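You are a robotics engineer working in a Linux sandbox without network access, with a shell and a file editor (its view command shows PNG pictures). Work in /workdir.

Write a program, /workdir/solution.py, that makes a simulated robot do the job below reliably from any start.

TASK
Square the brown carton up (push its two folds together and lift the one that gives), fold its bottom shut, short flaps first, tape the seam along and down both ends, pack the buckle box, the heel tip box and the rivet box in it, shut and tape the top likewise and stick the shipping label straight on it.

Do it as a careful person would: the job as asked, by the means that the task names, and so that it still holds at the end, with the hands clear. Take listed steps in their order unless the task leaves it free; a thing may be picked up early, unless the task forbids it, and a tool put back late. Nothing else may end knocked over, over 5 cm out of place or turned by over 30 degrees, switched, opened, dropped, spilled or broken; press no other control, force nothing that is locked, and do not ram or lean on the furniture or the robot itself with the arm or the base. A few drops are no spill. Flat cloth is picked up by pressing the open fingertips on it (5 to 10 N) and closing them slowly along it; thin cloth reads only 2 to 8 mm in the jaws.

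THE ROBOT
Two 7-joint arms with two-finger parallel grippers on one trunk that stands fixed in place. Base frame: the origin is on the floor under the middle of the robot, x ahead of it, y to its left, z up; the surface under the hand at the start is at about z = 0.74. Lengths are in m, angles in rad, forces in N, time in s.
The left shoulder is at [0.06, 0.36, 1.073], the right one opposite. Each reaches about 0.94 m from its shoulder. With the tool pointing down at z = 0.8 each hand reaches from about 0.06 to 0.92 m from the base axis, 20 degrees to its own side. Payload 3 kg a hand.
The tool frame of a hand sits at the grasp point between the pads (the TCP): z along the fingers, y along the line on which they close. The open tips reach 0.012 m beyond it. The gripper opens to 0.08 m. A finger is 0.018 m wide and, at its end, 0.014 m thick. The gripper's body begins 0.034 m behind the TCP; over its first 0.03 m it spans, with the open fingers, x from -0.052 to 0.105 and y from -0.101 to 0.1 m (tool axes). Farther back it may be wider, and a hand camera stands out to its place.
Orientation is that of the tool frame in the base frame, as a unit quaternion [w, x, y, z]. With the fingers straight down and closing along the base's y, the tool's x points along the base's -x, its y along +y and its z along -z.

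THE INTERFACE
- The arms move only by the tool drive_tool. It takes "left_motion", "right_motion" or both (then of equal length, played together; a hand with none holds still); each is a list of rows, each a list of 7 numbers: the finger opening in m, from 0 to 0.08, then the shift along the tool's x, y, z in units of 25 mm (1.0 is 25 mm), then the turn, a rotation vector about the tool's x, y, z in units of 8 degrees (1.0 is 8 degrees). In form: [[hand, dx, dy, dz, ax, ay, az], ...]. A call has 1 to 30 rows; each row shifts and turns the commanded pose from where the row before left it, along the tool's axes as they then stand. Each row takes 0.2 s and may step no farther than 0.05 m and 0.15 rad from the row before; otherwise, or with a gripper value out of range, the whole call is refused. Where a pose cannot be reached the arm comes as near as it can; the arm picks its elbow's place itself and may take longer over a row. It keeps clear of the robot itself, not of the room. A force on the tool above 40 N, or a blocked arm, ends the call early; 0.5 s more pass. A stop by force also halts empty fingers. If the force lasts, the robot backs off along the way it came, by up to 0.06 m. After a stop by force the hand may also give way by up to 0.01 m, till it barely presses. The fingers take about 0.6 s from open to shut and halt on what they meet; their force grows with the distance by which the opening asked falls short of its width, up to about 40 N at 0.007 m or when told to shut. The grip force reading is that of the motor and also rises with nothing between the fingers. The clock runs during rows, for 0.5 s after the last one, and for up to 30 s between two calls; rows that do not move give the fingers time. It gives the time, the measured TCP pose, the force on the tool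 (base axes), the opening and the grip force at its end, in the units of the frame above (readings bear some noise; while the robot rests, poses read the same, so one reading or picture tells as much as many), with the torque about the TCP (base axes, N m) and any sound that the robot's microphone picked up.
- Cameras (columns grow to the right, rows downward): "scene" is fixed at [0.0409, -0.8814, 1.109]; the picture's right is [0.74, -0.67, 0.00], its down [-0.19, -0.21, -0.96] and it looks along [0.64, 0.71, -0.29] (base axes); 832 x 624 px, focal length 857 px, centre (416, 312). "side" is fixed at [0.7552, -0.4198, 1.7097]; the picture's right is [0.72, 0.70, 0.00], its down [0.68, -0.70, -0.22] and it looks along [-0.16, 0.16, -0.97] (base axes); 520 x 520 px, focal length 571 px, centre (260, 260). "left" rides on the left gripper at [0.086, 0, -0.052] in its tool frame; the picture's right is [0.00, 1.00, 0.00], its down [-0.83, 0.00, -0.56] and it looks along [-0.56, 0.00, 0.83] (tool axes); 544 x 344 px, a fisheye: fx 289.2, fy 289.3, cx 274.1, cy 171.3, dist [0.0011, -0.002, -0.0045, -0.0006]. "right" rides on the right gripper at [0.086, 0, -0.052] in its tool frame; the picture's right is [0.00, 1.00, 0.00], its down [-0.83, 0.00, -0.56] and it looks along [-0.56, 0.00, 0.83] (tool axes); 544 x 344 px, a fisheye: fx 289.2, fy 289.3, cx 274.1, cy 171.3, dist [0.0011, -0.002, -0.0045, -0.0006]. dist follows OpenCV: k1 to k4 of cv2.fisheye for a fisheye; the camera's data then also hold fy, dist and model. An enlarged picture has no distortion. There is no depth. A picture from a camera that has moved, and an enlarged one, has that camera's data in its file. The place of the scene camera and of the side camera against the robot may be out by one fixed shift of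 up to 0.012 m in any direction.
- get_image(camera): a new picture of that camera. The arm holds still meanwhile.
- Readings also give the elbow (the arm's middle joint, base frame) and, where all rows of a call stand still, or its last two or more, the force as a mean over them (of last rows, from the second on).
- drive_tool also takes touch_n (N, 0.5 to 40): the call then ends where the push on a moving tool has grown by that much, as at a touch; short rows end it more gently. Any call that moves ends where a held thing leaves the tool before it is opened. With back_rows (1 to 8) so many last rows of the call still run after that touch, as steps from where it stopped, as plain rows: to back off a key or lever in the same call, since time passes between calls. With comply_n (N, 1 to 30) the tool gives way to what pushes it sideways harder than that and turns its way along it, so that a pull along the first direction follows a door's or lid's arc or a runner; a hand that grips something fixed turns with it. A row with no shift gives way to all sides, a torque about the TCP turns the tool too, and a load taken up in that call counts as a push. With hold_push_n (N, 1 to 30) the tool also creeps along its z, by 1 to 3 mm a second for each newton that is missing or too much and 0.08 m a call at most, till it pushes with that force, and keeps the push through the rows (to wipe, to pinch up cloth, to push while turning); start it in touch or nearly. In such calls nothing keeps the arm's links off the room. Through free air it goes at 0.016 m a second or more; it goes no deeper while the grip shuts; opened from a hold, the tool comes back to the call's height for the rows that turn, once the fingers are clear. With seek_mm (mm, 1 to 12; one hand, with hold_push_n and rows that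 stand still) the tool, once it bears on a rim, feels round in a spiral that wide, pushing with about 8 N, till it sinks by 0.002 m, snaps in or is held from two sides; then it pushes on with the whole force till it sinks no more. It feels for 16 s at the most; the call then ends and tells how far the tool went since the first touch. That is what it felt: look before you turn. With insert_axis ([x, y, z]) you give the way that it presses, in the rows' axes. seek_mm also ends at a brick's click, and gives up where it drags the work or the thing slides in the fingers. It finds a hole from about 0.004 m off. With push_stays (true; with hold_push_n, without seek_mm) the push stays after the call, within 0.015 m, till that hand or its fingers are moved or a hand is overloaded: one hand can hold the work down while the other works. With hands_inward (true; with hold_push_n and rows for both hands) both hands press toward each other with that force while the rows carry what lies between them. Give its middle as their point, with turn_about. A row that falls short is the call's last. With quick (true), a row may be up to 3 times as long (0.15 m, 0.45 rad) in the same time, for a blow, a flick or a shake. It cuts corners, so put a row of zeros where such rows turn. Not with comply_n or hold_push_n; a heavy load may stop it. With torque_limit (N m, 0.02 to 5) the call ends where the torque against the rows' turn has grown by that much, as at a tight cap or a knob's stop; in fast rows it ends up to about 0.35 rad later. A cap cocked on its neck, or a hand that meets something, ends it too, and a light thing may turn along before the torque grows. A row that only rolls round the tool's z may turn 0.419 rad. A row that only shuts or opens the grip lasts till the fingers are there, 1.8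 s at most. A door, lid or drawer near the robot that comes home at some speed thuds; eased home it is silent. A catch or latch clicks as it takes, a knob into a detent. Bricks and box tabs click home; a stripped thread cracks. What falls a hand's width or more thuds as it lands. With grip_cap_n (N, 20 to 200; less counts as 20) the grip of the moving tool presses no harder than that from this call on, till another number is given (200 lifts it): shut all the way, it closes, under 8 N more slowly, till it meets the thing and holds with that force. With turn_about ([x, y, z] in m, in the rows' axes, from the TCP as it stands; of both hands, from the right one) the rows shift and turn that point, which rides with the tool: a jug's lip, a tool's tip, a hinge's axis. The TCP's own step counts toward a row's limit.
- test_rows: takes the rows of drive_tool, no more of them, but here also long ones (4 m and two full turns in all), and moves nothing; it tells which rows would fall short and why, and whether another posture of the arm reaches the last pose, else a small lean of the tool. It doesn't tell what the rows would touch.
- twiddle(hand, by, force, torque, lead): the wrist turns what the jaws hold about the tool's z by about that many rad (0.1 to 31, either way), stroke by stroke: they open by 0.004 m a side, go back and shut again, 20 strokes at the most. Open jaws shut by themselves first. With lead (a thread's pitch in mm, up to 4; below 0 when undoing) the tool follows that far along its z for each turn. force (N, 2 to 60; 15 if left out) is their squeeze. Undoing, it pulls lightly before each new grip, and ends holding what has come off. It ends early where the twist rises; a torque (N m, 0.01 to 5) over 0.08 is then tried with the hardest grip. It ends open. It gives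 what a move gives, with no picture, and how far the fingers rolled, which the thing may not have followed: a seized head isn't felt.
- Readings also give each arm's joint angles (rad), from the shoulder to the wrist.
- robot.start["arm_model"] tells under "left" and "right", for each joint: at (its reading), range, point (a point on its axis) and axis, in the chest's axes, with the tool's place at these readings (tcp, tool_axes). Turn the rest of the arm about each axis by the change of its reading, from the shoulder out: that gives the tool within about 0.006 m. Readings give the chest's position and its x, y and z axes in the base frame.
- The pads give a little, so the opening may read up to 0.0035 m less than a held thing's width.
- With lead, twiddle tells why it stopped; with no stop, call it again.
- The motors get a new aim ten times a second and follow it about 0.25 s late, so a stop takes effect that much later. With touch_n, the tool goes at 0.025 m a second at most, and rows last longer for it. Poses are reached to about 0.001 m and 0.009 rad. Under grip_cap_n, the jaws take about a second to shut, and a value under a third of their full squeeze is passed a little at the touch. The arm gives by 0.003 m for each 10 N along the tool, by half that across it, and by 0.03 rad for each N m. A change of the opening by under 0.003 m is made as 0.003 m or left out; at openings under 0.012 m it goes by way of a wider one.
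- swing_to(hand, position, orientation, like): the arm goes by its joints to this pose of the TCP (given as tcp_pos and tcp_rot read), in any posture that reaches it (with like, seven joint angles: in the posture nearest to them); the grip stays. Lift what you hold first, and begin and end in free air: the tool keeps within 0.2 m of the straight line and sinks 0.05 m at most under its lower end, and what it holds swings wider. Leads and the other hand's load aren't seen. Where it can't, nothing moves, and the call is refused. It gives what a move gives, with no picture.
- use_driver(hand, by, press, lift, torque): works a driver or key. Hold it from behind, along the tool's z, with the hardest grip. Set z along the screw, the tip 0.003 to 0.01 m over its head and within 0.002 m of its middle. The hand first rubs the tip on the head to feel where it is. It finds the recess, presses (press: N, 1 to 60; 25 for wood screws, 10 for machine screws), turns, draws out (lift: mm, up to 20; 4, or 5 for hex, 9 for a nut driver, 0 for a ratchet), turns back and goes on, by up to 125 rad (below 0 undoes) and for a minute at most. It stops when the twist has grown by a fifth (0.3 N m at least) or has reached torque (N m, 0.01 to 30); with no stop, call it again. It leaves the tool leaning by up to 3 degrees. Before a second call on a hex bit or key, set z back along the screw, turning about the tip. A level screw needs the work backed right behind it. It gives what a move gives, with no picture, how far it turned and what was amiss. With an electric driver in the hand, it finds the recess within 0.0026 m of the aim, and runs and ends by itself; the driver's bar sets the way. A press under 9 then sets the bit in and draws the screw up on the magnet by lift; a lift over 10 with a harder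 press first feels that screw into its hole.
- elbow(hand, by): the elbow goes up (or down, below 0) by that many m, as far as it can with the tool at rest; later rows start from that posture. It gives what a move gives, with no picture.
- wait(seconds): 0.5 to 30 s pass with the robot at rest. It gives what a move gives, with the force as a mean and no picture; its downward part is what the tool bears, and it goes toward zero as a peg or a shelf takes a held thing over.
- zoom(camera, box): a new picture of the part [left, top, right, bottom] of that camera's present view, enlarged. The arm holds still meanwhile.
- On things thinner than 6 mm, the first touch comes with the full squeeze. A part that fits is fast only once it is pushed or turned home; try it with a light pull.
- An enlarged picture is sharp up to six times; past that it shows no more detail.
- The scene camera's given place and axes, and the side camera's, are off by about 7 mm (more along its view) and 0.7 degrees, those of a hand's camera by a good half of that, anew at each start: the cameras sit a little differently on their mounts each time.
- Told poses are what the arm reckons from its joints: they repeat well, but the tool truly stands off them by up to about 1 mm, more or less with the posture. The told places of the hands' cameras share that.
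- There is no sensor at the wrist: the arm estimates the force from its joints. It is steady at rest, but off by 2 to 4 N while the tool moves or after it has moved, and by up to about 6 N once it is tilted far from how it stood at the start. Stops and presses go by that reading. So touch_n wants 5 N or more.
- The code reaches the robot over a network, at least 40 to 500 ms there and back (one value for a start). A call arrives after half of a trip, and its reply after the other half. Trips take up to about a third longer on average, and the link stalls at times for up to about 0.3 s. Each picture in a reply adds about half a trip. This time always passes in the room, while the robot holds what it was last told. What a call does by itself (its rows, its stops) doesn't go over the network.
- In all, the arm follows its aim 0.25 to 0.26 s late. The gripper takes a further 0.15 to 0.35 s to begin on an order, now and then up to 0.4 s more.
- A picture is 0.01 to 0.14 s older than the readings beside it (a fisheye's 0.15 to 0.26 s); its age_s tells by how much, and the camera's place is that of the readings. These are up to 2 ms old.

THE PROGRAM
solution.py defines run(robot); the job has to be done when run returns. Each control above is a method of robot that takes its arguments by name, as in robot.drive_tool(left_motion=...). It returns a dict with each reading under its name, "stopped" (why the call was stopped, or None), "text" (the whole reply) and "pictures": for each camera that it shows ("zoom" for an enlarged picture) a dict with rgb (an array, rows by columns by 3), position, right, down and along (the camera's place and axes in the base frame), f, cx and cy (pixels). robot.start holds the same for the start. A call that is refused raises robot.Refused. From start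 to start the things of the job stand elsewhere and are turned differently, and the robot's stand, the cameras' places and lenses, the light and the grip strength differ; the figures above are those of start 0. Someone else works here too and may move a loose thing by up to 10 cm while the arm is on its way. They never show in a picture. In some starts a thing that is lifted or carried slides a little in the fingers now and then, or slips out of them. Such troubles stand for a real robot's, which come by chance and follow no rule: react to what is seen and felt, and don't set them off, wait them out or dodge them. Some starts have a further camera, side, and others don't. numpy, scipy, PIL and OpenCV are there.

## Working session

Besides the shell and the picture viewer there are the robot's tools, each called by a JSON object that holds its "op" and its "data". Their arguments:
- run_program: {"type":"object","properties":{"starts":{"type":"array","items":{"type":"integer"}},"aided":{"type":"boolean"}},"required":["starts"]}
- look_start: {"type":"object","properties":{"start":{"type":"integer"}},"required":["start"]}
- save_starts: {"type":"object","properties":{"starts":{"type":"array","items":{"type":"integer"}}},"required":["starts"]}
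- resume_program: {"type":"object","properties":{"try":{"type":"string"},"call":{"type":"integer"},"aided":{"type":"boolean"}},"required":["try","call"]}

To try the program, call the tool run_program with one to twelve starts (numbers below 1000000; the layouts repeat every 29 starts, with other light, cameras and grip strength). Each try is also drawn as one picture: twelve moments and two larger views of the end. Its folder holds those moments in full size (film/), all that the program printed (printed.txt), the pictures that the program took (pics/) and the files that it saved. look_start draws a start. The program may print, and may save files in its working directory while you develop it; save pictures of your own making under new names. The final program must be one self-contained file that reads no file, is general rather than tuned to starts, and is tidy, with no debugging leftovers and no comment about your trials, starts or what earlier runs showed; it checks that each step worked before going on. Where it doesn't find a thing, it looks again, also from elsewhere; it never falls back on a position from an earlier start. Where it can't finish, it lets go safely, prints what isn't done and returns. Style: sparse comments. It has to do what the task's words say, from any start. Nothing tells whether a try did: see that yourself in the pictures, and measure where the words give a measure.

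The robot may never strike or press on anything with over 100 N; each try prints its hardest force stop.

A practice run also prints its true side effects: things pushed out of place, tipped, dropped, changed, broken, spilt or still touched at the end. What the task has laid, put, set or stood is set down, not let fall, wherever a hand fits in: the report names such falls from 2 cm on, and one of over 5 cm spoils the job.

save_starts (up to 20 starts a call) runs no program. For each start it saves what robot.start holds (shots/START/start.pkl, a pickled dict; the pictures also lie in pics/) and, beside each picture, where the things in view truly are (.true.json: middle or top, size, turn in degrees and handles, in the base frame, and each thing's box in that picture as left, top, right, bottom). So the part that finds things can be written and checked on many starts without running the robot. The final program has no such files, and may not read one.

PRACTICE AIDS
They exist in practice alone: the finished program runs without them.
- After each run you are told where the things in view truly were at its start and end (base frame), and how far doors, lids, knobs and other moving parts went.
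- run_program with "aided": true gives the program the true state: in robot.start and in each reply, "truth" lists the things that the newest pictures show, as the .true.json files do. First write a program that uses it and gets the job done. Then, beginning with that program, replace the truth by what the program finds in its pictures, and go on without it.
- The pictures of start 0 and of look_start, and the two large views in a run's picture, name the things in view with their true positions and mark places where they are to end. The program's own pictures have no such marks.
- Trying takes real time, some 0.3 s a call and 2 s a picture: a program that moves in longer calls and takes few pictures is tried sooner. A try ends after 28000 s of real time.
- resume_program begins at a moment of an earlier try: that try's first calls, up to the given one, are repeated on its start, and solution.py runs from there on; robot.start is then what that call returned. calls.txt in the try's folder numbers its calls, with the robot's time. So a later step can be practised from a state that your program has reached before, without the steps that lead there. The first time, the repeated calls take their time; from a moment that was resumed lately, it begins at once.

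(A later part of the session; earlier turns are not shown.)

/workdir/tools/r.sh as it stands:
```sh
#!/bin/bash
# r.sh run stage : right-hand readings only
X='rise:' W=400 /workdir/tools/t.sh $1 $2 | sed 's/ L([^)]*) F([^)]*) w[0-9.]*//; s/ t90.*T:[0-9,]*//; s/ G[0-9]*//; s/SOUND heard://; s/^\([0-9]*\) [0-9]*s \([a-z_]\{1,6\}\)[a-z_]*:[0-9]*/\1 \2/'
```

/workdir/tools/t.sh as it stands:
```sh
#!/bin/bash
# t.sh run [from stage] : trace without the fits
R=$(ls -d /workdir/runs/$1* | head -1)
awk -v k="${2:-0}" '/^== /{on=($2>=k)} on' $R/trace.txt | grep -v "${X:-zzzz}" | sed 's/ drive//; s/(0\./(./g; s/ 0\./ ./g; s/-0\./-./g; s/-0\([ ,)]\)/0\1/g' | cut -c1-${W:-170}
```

```bash
cd /workdir; tools/r.sh 067_start5 4 | sed -n '/straig/,$p' | head -60; python3 tools/tabs.py 067
```

```text
126 straig R(.747 -.334 1.082) F(0 -1 -5) w22.0 T-.16 C(.600 -.252 .864) y12
127 straig R(.731 -.260 1.153) F(-1 -2 -5) w22.0 T-.26 C(.600 -.252 .864) y12
128 tape_f R(.747 -.136 1.055) F(-1 -1 -5) w22.0 T-.14 C(.600 -.252 .864) y12
129 roll_o R(.740 -.139 1.053) F(-1 0 -5) w22.0 T-.14 C(.600 -.252 .864) y12
130 roll_o R(.739 -.139 1.053) F(-1 0 -5) w22.0 T-.20 C(.600 -.252 .864) y12
131 roll_o R(.738 -.139 1.053) F(1 0 -5) w22.0 T-.60 C(.600 -.252 .864) y12
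132 roll_o R(.737 -.140 1.053) F(2 0 -6) w22.0 T-.78 C(.600 -.252 .864) y12
133 tape_f R(.727 -.141 1.105) F(-1 0 -1) w22.0 T-.04 C(.600 -.252 .864) y12  rip, rip, rip
134 tape_s R(.694 -.148 1.100) F(-1 0 7) w22.0 T0.28 C(.600 -.252 .864) y12  rip, rip
135 tape_s C(.600 -.252 .864) y12
136 tape_s R(.549 -.178 1.111) F(0 1 8) w22.0 T-.30 C(.600 -.251 .864) y12  rip, rip, rip
137 tape_s R(.411 -.208 1.080) F(0 -1 2) w22.2 T-.93 C(.600 -.251 .864) y12  rip, rip, rip, rip
138 tape_s R(.381 -.214 1.067) F(-1 -1 3) w22.4 T-.85 C(.600 -.251 .864) y12
139 tape_s C(.600 -.251 .864) y12
140 bear C(.600 -.251 .864) y12
141 bear C(.600 -.251 .864) y12
142 bear C(.600 -.252 .864) y12
143 bear C(.600 -.252 .864) y12
144 tape_n R(.286 -.234 .962) F(-1 -1 -6) w22.0 T-.01 C(.600 -.252 .864) y12  rip
145 roll_o R(.288 -.234 .963) F(-1 -1 -6) w22.0 T0.11 C(.600 -.252 .864) y12
146 roll_o R(.290 -.234 .962) F(-2 -1 -6) w22.0 T0.01 C(.600 -.252 .864) y12
147 roll_o R(.291 -.234 .962) F(-1 -2 -6) w22.0 T-.14 C(.600 -.252 .864) y12
148 roll_o R(.292 -.233 .962) F(-3 -2 -5) w22.0 T-.04 C(.600 -.252 .864) y12
149 roll_o R(.293 -.233 .963) F(-6 -2 -5) w22.0 T0.10 C(.600 -.252 .864) y12  rip
150 tape_n R(.295 -.232 .928) F(-9 -3 -4) w22.0 T0.40 C(.603 -.251 .864) y13  rip, rip
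151 cut_ta R(.365 -.217 1.020) F(-1 0 -4) w22.2 T-.05 C(.603 -.251 .864) y13
152 cut_ta R(.405 -.209 1.042) F(-6 -2 -3) w22.9 T0.55 C(.603 -.251 .864) y13  snap
153 tape_s R(.409 -.362 1.054) F(0 -1 -6) w22.9 T-.04 C(.603 -.251 .864) y13
154 tape_s R(.409 -.361 1.054) F(0 0 -6) w22.9 T-.10 C(.601 -.250 .864) y13
155 tape_s R(.529 -.439 1.123) F(-1 0 -4) w22.4 T-.05 C(.601 -.250 .864) y13
156 put_gu R(.560 -.535 .789) F(0 0 -2) w22.0 T-.10 C(.601 -.250 .864) y13
157 put_gu R(.560 -.535 .772) F(0 0 -2) w22.0 T-.03 C(.601 -.250 .864) y13 STOP row 5 (right hand): the force on the tool changed by as much as was as
158 put_gu R(.560 -.535 .772) F(0 1 0) w60.1 T-.03 C(.601 -.250 .864) y13
161 find_c R(.537 -.303 1.118) F(0 0 1) w80.1 C(.601 -.250 .864) y13
   fit fit_carton (.5856 -.1751) (12.6 89.6 83.6 82.9 84.0 81.4) m0.87
164 is_tap R(.773 -.257 1.134) F(-1 -1 0) w80.1 C(.601 -.250 .864) y13
   is_taped -> True
== 5 turn_over after call 166
167 find_c R(.537 -.306 1.117) F(-1 0 0) w80.1 C(.601 -.250 .864) y13
   fit fit_carton (.5853 -.1751) (12.6 89.6 83.4 82.7 83.9 81.8) m0.89
170 tip_on R(.543 -.280 .884) F(-1 -1 -1) w40.0 C(.601 -.250 .864) y13
171 tip_on R(.543 -.278 .884) F(0 -6 -1) w40.0 C(.602 -.250 .864) y13
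172 bear R(.542 -.278 .884) F(1 -9 -1) w40.0 C(.602 -.251 .864) y13
173 tip_on R(.566 -.256 .914) F(-1 -1 0) w40.0 C(.543 -.245 .848) y103
174 tip_on R(.577 -.313 1.034) F(-1 -1 -1) w40.0 C(.543 -.245 .848) y103
175 postur R(.468 -.326 1.124) F(1 1 1) w80.1 C(.543 -.245 .848) y103
   fit posture (.5041 -.1646) (21.1 82.0 79.4 89.7 89.9 89.3) m0.31
   fit posture (.5261 -.1699) (13.3) m0.90
   fit posture (.4775 -.1506) (102.9 89.5 -22.5 1.8 -7.1 -11.2) m0.34
   posture -> on_end
178 upend R(.469 -.570 1.080) F(0 1 1) w80.1 C(.543 -.245 .848) y103
179 upend C(.543 -.245 .848) y103
   SHORT left h: row 10 (row 10: the arm would meet the other arm; short by .013 m and .14 rad)[[-1.176, -.485, 2.431, 1.981, -1.365, 1.337, .351]]
PRINT Trying again: an arm fell short
180 let_go R(.469 -.570 1.080) F(0 0 0) w80.1 C(.543 -.245 .848) y103
181 let_go R(.469 -.570 1.090) F(0 0 -1) w80.1 C(.543 -.245 .848) y103
   SHORT left h: row 1 (row 1: the arm would meet the other arm; short by .01 m and .0 rad)[[-1.176, -.485, 2.431, 1.983, -1.365, 1.337, .351]]
182 postur R(.469 -.326 1.103) F(-1 1 0) w80.1 C(.543 -.245 .848) y103
   fit posture (.5092 -.1537) (-53.3 94.7 90.8 90.5 84.8 95.6) m0.36
   fit posture (.5261 -.1700) (13.4) m0.91
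0 067_start5 True  | 12 12 11 9 | 10 11 10 9
```

```bash
cd /workdir && wc -l src/*.py
```

```text
  256 src/a_core.py
  233 src/b_sight.py
  139 src/c_things.py
   91 src/d_poses.py
  172 src/e_job.py
  258 src/f_square.py
  232 src/g_shut.py
  149 src/h_pack.py
 1530 total
```

```bash
cd /workdir && cat src/f_square.py
```

```text
    # ---- squaring up

    def find_tube(self, expected):
        """Finds the carton while it lies, flat or opened, with its yaw such that it opens by its right fold."""
        for azimuth, distance, turn in ((55, 0.4, 40), (25, 0.45, 90), (85, 0.42, 90)):
            views = self.look_from_sides(at(self.place, TABLE + 0.03), azimuth, distance, 55)
            fits = []
            for opening in sorted((2, 30, 60, 90), key=lambda angle: abs(angle - expected)):
                guess = search(views, tube, brown, vec(*self.place, opening), 0.14,
                               self.place[2] + np.arange(-turn, turn + 1, 10), 0.02)
                fits.append(fit(views, tube, brown, guess, (0.05, 0.05, 20, 1 if opening == 2 else 20), WIDE))
                if fits[-1].match > 0.8:
                    break
            best = max(fits, key=lambda f: f.match)
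            if best.match > 0.5:
                self.place = best.values[:3].copy()
                if best.values[3] < 12:
                    self.place[2] = max(self.place[2] + vec(0, 180), key=lambda yaw: self.slits(views, yaw))
                self.place[2] = wrap(self.place[2] + 90) - 90
                return best.values[3]
        raise Trouble('the carton was not found')

    def slits(self, views, yaw):
        """How dark it is where the slits between the flat's upper flaps would be at a yaw."""
        across = np.concatenate([np.linspace(0.06, 0.11, 8), -np.linspace(0.06, 0.11, 8)])
        grid = np.array([[[u, v, 0] for u in np.linspace(-0.04, -0.02, 21)] for v in across])
        points = at(self.place, TABLE + 0.0125) + grid @ rot(Z, yaw).T
        lights = [sample(view.light, view.pixels(points)) for view in views]
        return sum(np.median(np.median(light, axis=1) - light.min(1)) for light in lights)

    def drag_flat(self, goal):
        """Slides the flat to a place under the right fingertips, clear of the other things. Circling eases its turn."""
        start = self.place
        turn = np.clip(goal[2] - start[2], -100, 100)
        goal = vec(*goal[:2], start[2] + turn)
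        things = np.vstack([self.fixtures, gun_rim(self.gun)])
        line = np.arange(-0.04, 0.041, 0.005)
        nudges = sorted((vec(x, y, 0) for x in line for y in line), key=np.linalg.norm)
        height = TABLE + 0.008 + TIP
        first = rot(Z, -turn / 2) @ DOWN
        way = []
        for k, f in enumerate(np.linspace(0, 1, 13 + int(abs(turn) / 2))[1:]):
            sway = min(0.009, abs(turn) / 2000, (1 - f) * 0.1)
            place = start + (goal - start) * vec(min(1, 2 * f), min(1, 2 * f), f)
            place += max(nudges, key=lambda nudge: min(room(things, place + nudge, FLAT), 0.011 + sway))
            way.append(Pose(at(place, height) + heading(60 * k) * sway, rot(Z, turn * f) @ first, step=0.016))
        self.arms.move(left=self.parked('left'), right=Pose(at(start, 0.95), first, 0.08))
        self.arms.one('right', Pose(at(start, height + 0.035)), Pose(at(start, height + 0.01), step=0.008), Pose(at(start, height), step=0.002))
        self.arms.one('right', *way, Pose(way[-1].p + Z * 0.02, step=0.01))
        self.place = goal

    def lay_flat_ready(self, goal):
        """Brings the flat to where both folds can be reached, moving the gun aside if it is in the way."""
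        aside = self.gun.copy()
        while room(gun_rim(aside), goal, FLAT + (0.09, -0.01)) < 0:
            aside[1] -= 0.01
        if span(aside, self.gun) > 0:
            self.take_gun()
            self.put_gun(aside - Y * 0.01, 0.03)
            self.find_tube(0)
        for _ in range(6):
            if span(self.place, goal) < 0.012 and abs(self.place[2] - goal[2]) < 4:
                return
            self.attempt(self.drag_flat, goal)
            self.find_tube(0)
        raise Trouble('the flat carton would not slide into place')

    def calibrate_eyes(self):
        for _ in range(3):
            target = at(self.place, TABLE)
            views = [view for azimuth in (25, 115, 70) for view in self.look_from_sides(target, azimuth, 0.36, 56)]
            found = calibrate(views, flat, brown, self.place)
            if found.match > 0.8:
                self.place = found.values
                return
            self.find_tube(0)
        raise Trouble('the views of the carton do not agree')

    def open_tube(self, start):
        """Pushes the two folds together and lifts the right one; the base slides away from the things on the left."""
        arms, right = self.arms, heading(self.place[2])
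        left_fold = at(self.place, TABLE) - right * (LONG + SHORT * cos(start))

        def folds(angle, push, lift=0.0, step=0.005):
            base = left_fold + right * 1.6 * SHORT * (cos(start) - cos(angle))
            lean = np.clip(angle - 45, 5, 33)
            upper = base + right * 2 * (LONG + SHORT * cos(angle)) + Z * (BOARD + 2 * SHORT * sin(angle) + lift)
            lower = base + Z * (np.interp(angle, (12, 25, 50, 65), (0.0014, 0.0028, 0.003, 0.005)) + 0.018 * sin(lean))
            return {'left': edge_on(lower + right * push, -right, lean, 0.04, 1, step),
                    'right': edge_on(upper - right * push, right, 15, 0.04, -1, step)}

        apart = folds(start, -0.008, -0.002 if start < 12 else 0)
        arms.both(lambda h: [apart[h]._replace(p=apart[h].p + Z * up, step=step)
                             for up, step in ((0.2, 0.048), (0.02, 0.048), (0, 0.006), (0, 0.006))])
        sag = {hand: arms.lag(hand)[2] * Z for hand in SIDE}

        def follow(pairs):
            arms.both(lambda h: [pair[h]._replace(p=pair[h].p + sag[h]) for pair in pairs])

        if start < 12:
            follow([folds(start, push, lift, 0.002) for push, lift in ((-0.004, -0.0015), (0.009, -0.001), (0.012, 0.002), (0.013, 0.01))]
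                   + [folds(12, 0.01), folds(20, 0.007)])
            if (arms.force('right') - arms.force('left')) @ right / 2 < 5:
                raise Trouble('the folds were missed')
        else:
            follow([folds(start, 0.005, 0, 0.002)])
        follow([folds(angle, np.interp(angle, (30, 60), (0.005, 0.003)), np.interp(angle, (65, 80), (0, -0.005)))
                for angle in steps(max(start, 20), max(start, 79) + 1, 10)])
        arms.bear(16, right=-Z)
        self.place[:2] = (left_fold + right * (1.6 * SHORT * (cos(start) - cos(80)) + LONG + 0.002))[:2]
        self.overfold()

    def overfold(self):
        """Leans the opened carton well past square, so that it springs back to square."""
        arms, right = self.arms, heading(self.place[2])
        base = at(self.place, TABLE + BOARD) + right * LONG

        def at_fold(angle, press):
            return edge_on(base + (2 * SHORT - press) * (right * cos(angle) + Z * sin(angle)), right, 15, 0.04, -1, 0.008)

        press = (at_fold(80, 0).p - arms.aim['right'].p)[2]
        arms.move(left=[arms.shifted('left', Z * 0.01 - right * 0.012, step=0.005), arms.shifted('left', Z * 0.2 - right * 0.1)],
                  right=[at_fold(84, press), at_fold(90, press)])
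        arms.one('right', *(at_fold(a, np.interp(a, (100, 130), (press, 0.001))) for a in steps(90, 133, 7)))
        arms.wait(8)
        arms.one('right', *(at_fold(a, -0.004) for a in (120, 105, 90, 75)))
        arms.one('right', arms.shifted('right', Z * 0.05 + right * 0.03))

    def release_folds(self):
        """Lets the carton spring back before the hands rise, or they would carry it along."""
        arms, right = self.arms, heading(self.place[2])
        arms.move(left=arms.shifted('left', Z * 0.002 - right * 0.003), right=arms.shifted('right', right * 0.06 + Z * 0.01, step=0.006))
        arms.one('right', arms.shifted('right', right * 0.03 + Z * 0.1))
        self.let_go()

    def square_up(self):
        goal = self.spot(FLAT[1] + 0.012, FLAT[0] + 0.047, 0.02, self.level_reach() - 0.01) - 90 * Z
        opening = self.find_tube(0)
        calibrated = False
        for _ in range(8):
            if opening > 80:
                return
            if opening < 12:
                self.lay_flat_ready(goal)
                if not calibrated:
                    self.calibrate_eyes()
                    calibrated = True
            elif self.place[1] < goal[1] - 0.04:
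                self.attempt(self.push_tube, goal[1] - self.place[1], opening)
                opening = self.find_tube(opening)
                continue
            try:
                self.open_tube(2 if opening < 12 else opening)
            except Trouble as trouble:
                print('Trying again:', trouble)
                self.release_folds()
            opening = self.find_tube(90)
        raise Trouble('the carton would not open')

    # ---- turning the carton

    def push_tube(self, by, opening):
        arms, right = self.arms, heading(self.place[2])
        wall = at(self.place, TABLE + 2 * SHORT * sin(opening) - 0.015) + right * (LONG + BOARD + SHORT * abs(cos(opening)))
        arms.move(left=self.parked('left'), right=edge_on(wall + right * 0.025 + Z * 0.1, right, 10, 0.06))
        arms.one('right', edge_on(wall + right * 0.025, right, 10, 0.06), edge_on(wall - right * by, right, 10, 0.06, step=0.012))
        arms.one('right', arms.shifted('right', right * 0.02))
        self.place[:2] -= right[:2] * by

    def upend(self, hold, middle, turns, goal):
        """Pinches a flap of the lying carton with the left hand, lifts it, turns it and stands it at a goal."""
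        arms, back = self.arms, hold.R[:, 2] * -0.04
        arms.move(left=Pose(hold.p + back + Y * 0.15 + Z * 0.13, tool(-back, Z), 0.04), right=self.parked('right', 0.4))
        arms.one('left', hold._replace(p=hold.p + back + Z * 0.09), Pose(hold.p + back), hold._replace(step=0.012))
        if arms.pinch('left', 30) < 0.001:
            raise Trouble('the flap was missed')
        high = max(goal[2] + 0.09, 0.93)
        arms.one('left', carried(hold, middle, at(middle, high), np.eye(3), 0.015),
                 *(carried(hold, middle, at(goal, high), turn) for turn in turns),
                 carried(hold, middle, goal + Z * 0.012, turns[-1], 0.02))
        self.place = vec(*goal[:2], 90)
        arms.one('left', carried(hold, middle, goal - Z * 0.002, turns[-1], 0.004), touch_n=8)
        arms.one('left', Pose(w=0.03))

    def lift_tube(self):
        """Lifts the opened carton by the upper flap of its bottom and stands it on the other end."""
        goal = at(self.spot(0.09, 0.125), ON_FLAPS)
        opening = self.find_tube(90)
        if self.place[1] < goal[1] - 0.05:
            self.push_tube(goal[1] - 0.02 - self.place[1], opening)
            opening = self.find_tube(90)
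        right, ahead = heading(self.place[2]), heading(self.place[2] + 90)
        middle = at(self.place, TABLE + BOARD + SHORT * sin(opening))
        hold = Pose(middle - ahead * 0.1 + right * SHORT * cos(opening) + Z * (SHORT * sin(opening) + BOARD / 2),
                    tool(ahead, right), 0.04)
        upright = tool(-Z, Y) @ hold.R.T
        self.upend(hold, middle, [rot(Z, -90) @ upright, upright], goal)

    def stand_up(self):
        for _ in range(4):
            lying = self.place
            self.attempt(self.lift_tube)
            if self.posture(lying=(tube, [*lying, 90]), upright=(standing(ON_FLAPS), [*self.place, 90, 0, 0, 0, 0])) == 'upright':
                return
            self.square_up()
        raise Trouble('the carton could not be stood up')

    def posture(self, **postures):
        """Tells which of several postures, each a shape and its likely values, the carton has come to rest in."""
        for azimuth, distance in ((70, 0.4), (35, 0.44), (100, 0.42)):
            views = self.look_from_sides(at(self.place, TABLE + 0.12), azimuth, distance)
            fits = {}
            for name, (shape, guess) in postures.items():
                guess = search(views, shape, brown, vec(*guess), 0.16, guess[2] + np.arange(-50, 51, 10), 0.02)
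                fits[name] = fit(views, shape, brown, guess, (0.05, 0.05, 20, 8, 8, 8, 8, 8)[:len(guess)], WIDE)
            name = max(fits, key=lambda name: fits[name].match)
            if fits[name].match > 0.6:
                self.place = fits[name].values[:3]
                return name
        raise Trouble('the carton lies in a way that it cannot be taken from')

    def tip_onto_end(self, box):
        """Clamps the carton between both hands and stands it on its far short wall, its open top to the robot."""
        arms = self.arms
        start = box.point(-0.065, 0, 0.02)
        goal = at(self.spot(0.13, 0.1, 0.04, self.level_reach()), ON_END + 0.065) + box.along * 0.02

        def follow(*clamps):
            arms.both(lambda hand: [on_long_wall(box, hand, *clamp) for clamp in clamps])

        follow((start + Z * 0.14, -45, 0.06), (start + Z * 0.05, -45, 0.025), (start, -45, 0.025), (start, -45, -0.002, 0.005))
        arms.bear(9, **{hand: -box.across * side for hand, side in SIDE.items()})
        gap = (arms.aim['left'].p - arms.aim['right'].p) @ box.across / 2 - (SHORT + BOARD + TIP)
        rolling = [(at(start + (goal - start) * f, 0.96 + 0.02 * f), 90 * f - 45, gap, 0.01) for f in np.linspace(0, 1, 5)]
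        follow((start + Z * 0.02, -45, gap, 0.006), *rolling, (goal + Z * 0.012, 45, gap, 0.015), (goal, 45, gap, 0.004),
               (goal, 45, 0.025, 0.006), (goal + Z * 0.1, 45, 0.06), *((goal + Z * 0.12, roll, 0.06) for roll in steps(45, -45, 25)))
        self.place = vec(*(goal - box.along * 0.02)[:2], box.yaw)

    def stand_upright(self):
        middle, ahead = at(self.place, ON_END), heading(self.place[2])
        hold = Pose(middle - ahead * 0.096 + Z * (LONG + BOARD / 2), tool(ahead, np.cross(Z, ahead)), 0.04)
        self.upend(hold, middle, [DOWN @ hold.R.T], at(self.spot(0.13, 0.195, 0.04), ON_BOTTOM))

    def turn_over(self):
        posture = 'bottom_up'
        for _ in range(8):
            if posture == 'bottom_up':
                self.attempt(self.tip_onto_end, self.find_carton())
            else:
                self.attempt(self.stand_upright)
            x, y = self.place[:2]
            posture = self.posture(bottom_up=(standing(ON_FLAPS), [x, y, 0, 90, 90, 90, 90, 90]), on_end=(on_end, [x, y, 0]),
                                   upright=(standing(ON_BOTTOM, 90), [x, y, 90, 90, 0, 0, 0, 0]))
            if posture == 'upright':
                self.level, self.lower, self.flaps = ON_BOTTOM, 90, (0, 0)
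                return
        raise Trouble('the carton could not be turned over')
```

```bash
cd /workdir && cat src/a_core.py src/d_poses.py
```

```text
"""Sets up a flat carton, tapes its bottom, packs three boxes, tapes its top and labels it."""
from collections import namedtuple
from contextlib import suppress

import cv2
import numpy as np
from scipy.optimize import least_squares
from scipy.spatial.transform import Rotation

X, Y, Z = np.eye(3)
DOWN = np.diag([-1.0, 1.0, -1.0])
TABLE = 0.74
SHOULDER = {'left': np.array([0.06, 0.36, 1.073]), 'right': np.array([0.06, -0.36, 1.073])}
SIDE = {'left': 1, 'right': -1}
LENS = np.array([0.086, 0.0, -0.052])
LENS_TILT = 34.0
TIP = 0.012
REACH = 0.7


class Trouble(Exception):
    """A step did not come out as it should."""


class Short(Trouble):
    """An arm has not reached its pose."""


class Slipped(Trouble):
    """A held thing has left the fingers."""


# ---------------------------------------------------------------- geometry

def vec(*a):
    return np.array(a, float)


def unit(v):
    return np.asarray(v, float) / np.linalg.norm(v)


def sin(deg):
    return np.sin(np.radians(deg))


def cos(deg):
    return np.cos(np.radians(deg))


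def wrap(deg, period=360):
    return (deg + period / 2) % period - period / 2


def bearing(v):
    return np.degrees(np.arctan2(v[1], v[0]))


def heading(deg):
    return vec(cos(deg), sin(deg), 0)


def at(p, z):
    return vec(p[0], p[1], z)


def span(a, b):
    return np.linalg.norm(np.subtract(a[:2], b[:2]))


def rot(axis, deg):
    return Rotation.from_rotvec(unit(axis) * np.radians(deg)).as_matrix()


def rotvec(R):
    return Rotation.from_matrix(R).as_rotvec()


def turned(v):
    return Rotation.from_rotvec(v).as_matrix()


def tool(fingers, camera):
    """Tool axes with the fingers along one direction and the camera toward another."""
    z = unit(fingers)
    x = unit(camera - z * (camera @ z))
    return np.column_stack([x, np.cross(z, x), z])


def steps(a, b, size):
    return np.linspace(a, b, int(np.ceil(abs(b - a) / size)) + 1)[1:]


def lean_and_roll(hand, p, R):
    """Splits tool axes into a lean from the vertical and a roll within the wrist's range."""
    axis = np.cross(-Z, R[:, 2])
    size = np.linalg.norm(axis)
    lean = axis * np.arctan2(size, -R[2, 2]) / size if size > 1e-9 else np.zeros(3)
    roll = bearing((turned(-lean) @ R @ DOWN)[:, 0])
    middle = bearing(p - SHOULDER[hand]) - 45 * SIDE[hand]
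    return lean, middle + wrap(roll - middle)


# ---------------------------------------------------------------- arms

Pose = namedtuple('Pose', 'p R w step about', defaults=(None, None, None, 0.048, np.zeros(3)))
Pose.__doc__ = 'A way point: place, axes, opening, length of a row, and the point of the tool that moves straight.'


def stretch(hand, pose):
    """How far the arm is stretched in a pose, as the wrist's distance from the shoulder."""
    z = pose.R[:, 2]
    arm = pose.p - 0.207 * z - SHOULDER[hand]
    return np.hypot(arm @ z, np.linalg.norm(np.cross(arm, z)) - 0.088)


class Arms:
    """Plays way points on the two arms and keeps their latest readings."""

    def __init__(self, robot):
        self.robot = robot
        self.reply = robot.start
        self.aim = {h: Pose(*self.pose(h), min(self.width(h), 0.08)) for h in SIDE}

    def pose(self, hand):
        w, x, y, z = self.reply[hand + '_tcp_rot']
        return np.array(self.reply[hand + '_tcp_pos']), Rotation.from_quat([x, y, z, w]).as_matrix()

    def width(self, hand):
        return self.reply[hand + '_width']

    def force(self, hand):
        return np.array(self.reply[hand + '_contact_force'])

    def torque(self, hand):
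        return np.array(self.reply[hand + '_ft_torque'])

    def heard(self, sound):
        return any(line.startswith('heard') and sound in line for line in self.reply['text'].splitlines())

    def wait(self, seconds):
        self.reply = self.robot.wait(seconds=seconds)

    @staticmethod
    def leg(hand, a, b):
        """The way from pose a to pose b as a function of its fraction, and the rows that it takes."""
        lean_a, roll_a = lean_and_roll(hand, a.p, a.R)
        lean_b, roll_b = lean_and_roll(hand, b.p, b.R)
        if abs(wrap(roll_b - roll_a)) < 30:
            roll_b = roll_a + wrap(roll_b - roll_a)

        def way(f):
            R = turned(lean_a + (lean_b - lean_a) * f) @ rot(Z, roll_a + (roll_b - roll_a) * f) @ DOWN
            return Pose((a.p + a.R @ b.about) * (1 - f) + (b.p + b.R @ b.about) * f - R @ b.about, R, b.w)

        pairs = [(way(f), way(f + 0.01)) for f in (0, 0.25, 0.5, 0.75, 0.99)]
        rows = max(max(np.linalg.norm(q.p - p.p) / b.step, np.linalg.norm(rotvec(p.R.T @ q.R)) / 0.14) for p, q in pairs)
        return way, max(1, int(np.ceil(rows * 100 - 1e-6)))

    def move(self, left=(), right=(), **options):
        """Takes each hand through its way points, leg by leg together. Returns why it stopped, if it did."""
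        plans = {h: [way] if isinstance(way, Pose) else list(way) for h, way in zip(SIDE, (left, right)) if len(way)}
        rows = {h: [self.aim[h]] for h in plans}
        for k in range(max(map(len, plans.values()))):
            legs = {}
            for h, plan in plans.items():
                last = rows[h][-1]
                goal = plan[k] if k < len(plan) else Pose()
                legs[h] = self.leg(h, last, Pose(*(a if b is None else b for a, b in zip(last, goal))))
            count = max(n for _, n in legs.values())
            for h, (way, _) in legs.items():
                rows[h] += [way((i + 1) / count) for i in range(count)]
        for first in range(0, len(rows[h]) - 1, 30):
            stopped = self.play({h: poses[first:first + 31] for h, poses in rows.items()}, options)
            if stopped:
                return stopped
        return None

    def play(self, rows, options):
        motion = {}
        for h, poses in rows.items():
            motion[h + '_motion'] = [
                [float(b.w), *(a.R.T @ (b.p - a.p) / 0.025).tolist(), *(rotvec(a.R.T @ b.R) / np.radians(8)).tolist()]
                for a, b in zip(poses, poses[1:])]
        self.reply = self.robot.drive_tool(**motion, **options)
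        stopped = self.reply['stopped']
        self.aim.update({h: poses[-1] for h, poses in rows.items()})
        if stopped:
            self.realign(SIDE, 0, 0)
            if 'left the tool' in stopped:
                raise Slipped('a held thing slipped out')
            if 'touch_n' not in options:
                raise Trouble('an arm was blocked')
        elif self.realign(rows, 0.022, 0.12):
            raise Short('an arm fell short')
        return stopped

    def realign(self, hands, distance, angle):
        """Rows are relative, so a hand that is too far off its aim takes its measured pose for it. Tells if any was."""
        off = [h for h in hands if np.linalg.norm(self.lag(h)) >= distance
               or np.linalg.norm(rotvec(self.pose(h)[1].T @ self.aim[h].R)) >= angle]
        self.aim.update({h: Pose(*self.pose(h), self.aim[h].w) for h in off})
        return bool(off)

    def one(self, hand, *way, **options):
        return self.move(**{hand: way}, **options)

    def both(self, way_of, **options):
        return self.move(**{hand: way_of(hand) for hand in SIDE}, **options)

    def shifted(self, hand, by, **more):
        return Pose(self.aim[hand].p + by, **more)

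    def lag(self, hand):
        return self.aim[hand].p - self.pose(hand)[0]

    def bear(self, force, **ways):
        """Pushes each hand on along its way, by a few millimetres at the most, till it bears with a force."""
        for _ in range(6):
            missing = force + np.mean([self.force(hand) @ way for hand, way in ways.items()])
            if missing < 1.5:
                return
            self.move(**{hand: self.shifted(hand, way * min(0.0004 * missing, 0.003)) for hand, way in ways.items()})
        raise Trouble('the carton is not where it was seen')

    def pinch(self, hand, force):
        """Shuts the fingers and returns how wide the thing between them is."""
        self.one(hand, Pose(w=0.0), grip_cap_n=force)
        self.one(hand, Pose())
        return self.width(hand)


def view_pose(lens, azimuth, pitch):
    """Tool pose that puts the hand's camera at a place, looking along an azimuth and pitched below level."""
    R = rot(Z, azimuth) @ rot(Y, pitch - 90 + LENS_TILT) @ DOWN
    return Pose(lens - R @ LENS, R)


def view_of(hand, target, distance, azimuth, pitch):
    """A pose for looking at a target, drawn toward the shoulder where the arm would not reach."""
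    lens = target - distance * (heading(azimuth) * cos(pitch) - Z * sin(pitch))
    while True:
        sight = target - lens
        pose = view_pose(lens, bearing(sight), bearing((span(target, lens), -sight[2])))
        if stretch(hand, pose) < REACH:
            return pose
        lens = lens + unit(SHOULDER[hand] - lens) * 0.01


def kept_aside(hand, pose, y):
    """The pose shifted, if need be, so that the hand and wrist stay on their own side of a line."""
    tips = np.array([[x, side, z] for x, side, z in ((0, 0.105, -0.035), (0, 0.105, -0.11), (0.06, 0.06, -0.22))])
    points = pose.p + np.vstack([tips * (a, b, 1) for a in (-1, 1) for b in (-1, 1)]) @ pose.R.T
    return pose._replace(p=pose.p + Y * SIDE[hand] * max(0, 0.035 - np.min((points[:, 1] - y) * SIDE[hand])))


# ---------------------------------------------------------------- hand poses at the carton

class Carton:
    """Where the standing carton is: its middle, the directions along and across it, and its flaps' angles."""

    def __init__(self, values, level):
        self.middle = at(values, level)
        self.yaw = values[2]
        self.along, self.across = heading(self.yaw), heading(self.yaw + 90)
        self.long_flaps, self.short_flaps = values[4::2], values[5::2]

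    def point(self, along=0.0, across=0.0, up=0.0):
        return self.middle + self.along * along + self.across * across + Z * up

    def hinge(self, kind, out):
        return self.middle + out * ((SHORT if kind == 'long' else LONG) + BOARD / 2) + Z * HINGE[kind]


def edge_on(point, out, lean, w, camera=1, step=0.048):
    """Both fingertips' edges at a point of a face that looks outward; the camera outward, or inward."""
    R = tool(-Z * cos(lean) - out * sin(lean), out * camera)
    return Pose(point - R @ vec(-0.009 * camera, 0, TIP), R, w, step)


def flap_axes(out, angle):
    return Z * cos(angle) - out * sin(angle), out * cos(angle) + Z * sin(angle)


def on_short_flap(box, out, angle, gap=0.0):
    """Shut fingers bearing on the outer face of a short flap that is folded in by an angle."""
    flap, face = flap_axes(out, angle)
    lean = np.interp(angle, [100, 150], [45, 30])
    fingers = -Z * cos(lean) - out * sin(lean)
    R = tool(fingers, box.across)
    side = R[:, 1] * np.sign(R[:, 1] @ out)
    bulge = max(-(fingers * TIP + side * 0.014) @ face, -(fingers * TIP - side * 0.014) @ face,
                -(side * 0.026 - fingers * 0.022) @ face)
    radius = np.interp(angle, [60, 100], [0.055, 0.04])
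    return Pose(box.hinge('short', out) + flap * radius + face * (0.002 + bulge + gap) + box.across * 0.025, R, 0.0)


def on_long_flap(box, out, angle, gap=0.0):
    flap, face = flap_axes(out, angle)
    pose = edge_on(box.hinge('long', out) + flap * 0.062 + face * (0.002 + gap), out, 45, 0.04)
    return pose._replace(p=pose.p + face * 0.018 * max(0, -pose.R[:, 0] @ face))


def on_both_long_flaps(box, angle, press=0.0):
    """A fingertip on each long flap, near the robot's end of the seam."""
    opening = np.clip(2 * (SHORT + BOARD / 2 - 0.06 * sin(angle)), 0, 0.08)
    return Pose(box.point(-0.06, 0, HINGE['long'] + 0.06 * cos(angle) + 0.002 + TIP - press), tool(-Z, -box.along), opening)


def carried(hold, point, to, turn, step=0.03):
    """The pose that takes a point held from a pose to another place, turned."""
    return Pose(to + turn @ (hold.p - point), turn @ hold.R, None, step, hold.R.T @ (point - hold.p))


def on_long_wall(box, hand, point, roll, gap, step=0.048):
    """A level hand with both fingertips on a long wall, across from a point within the carton."""
    out = box.across * SIDE[hand]
    return Pose(point + out * (SHORT + BOARD + TIP + gap), rot(box.across, roll) @ tool(-out, Z), 0.04, step)


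def gun_grip(place):
    return Pose(at(place, GUN_LEVEL) + rot(Z, place[2]) @ GRIP, rot(Z, place[2]) @ DOWN, 0.06)


def gun_axes(box, tilt):
    nose = box.along * cos(tilt) - Z * sin(tilt)
    return np.column_stack([nose, np.cross(nose, box.across), -box.across])


def gun_give(box, tilt, normal):
    """How far the roller gives way for each newton, as wrist and jaws yield most across the handle."""
    arm = unit(gun_axes(box, tilt) @ (ROLLER - GRIP))
    return 0.00185 * normal - 0.0015 * arm * (arm @ normal)


def roller_on(box, point, tilt, normal=Z, force=0.0, step=0.005):
    """The gun with its handle tilted up from the seam and its roller pushed on a point."""
    axes = gun_axes(box, tilt)
    roller = point + normal * ROLLER_RADIUS - gun_give(box, tilt, normal) * force
    return Pose(roller - axes @ (ROLLER - GRIP), axes @ DOWN, None, step, DOWN @ (ROLLER - GRIP))


def label_grip(tip, ahead, pitch, w=None, step=0.048):
    R = tool(ahead * cos(pitch) - Z * sin(pitch), np.cross(Z, ahead))
    return Pose(tip - R[:, 2] * TIP, R, w, step)
```

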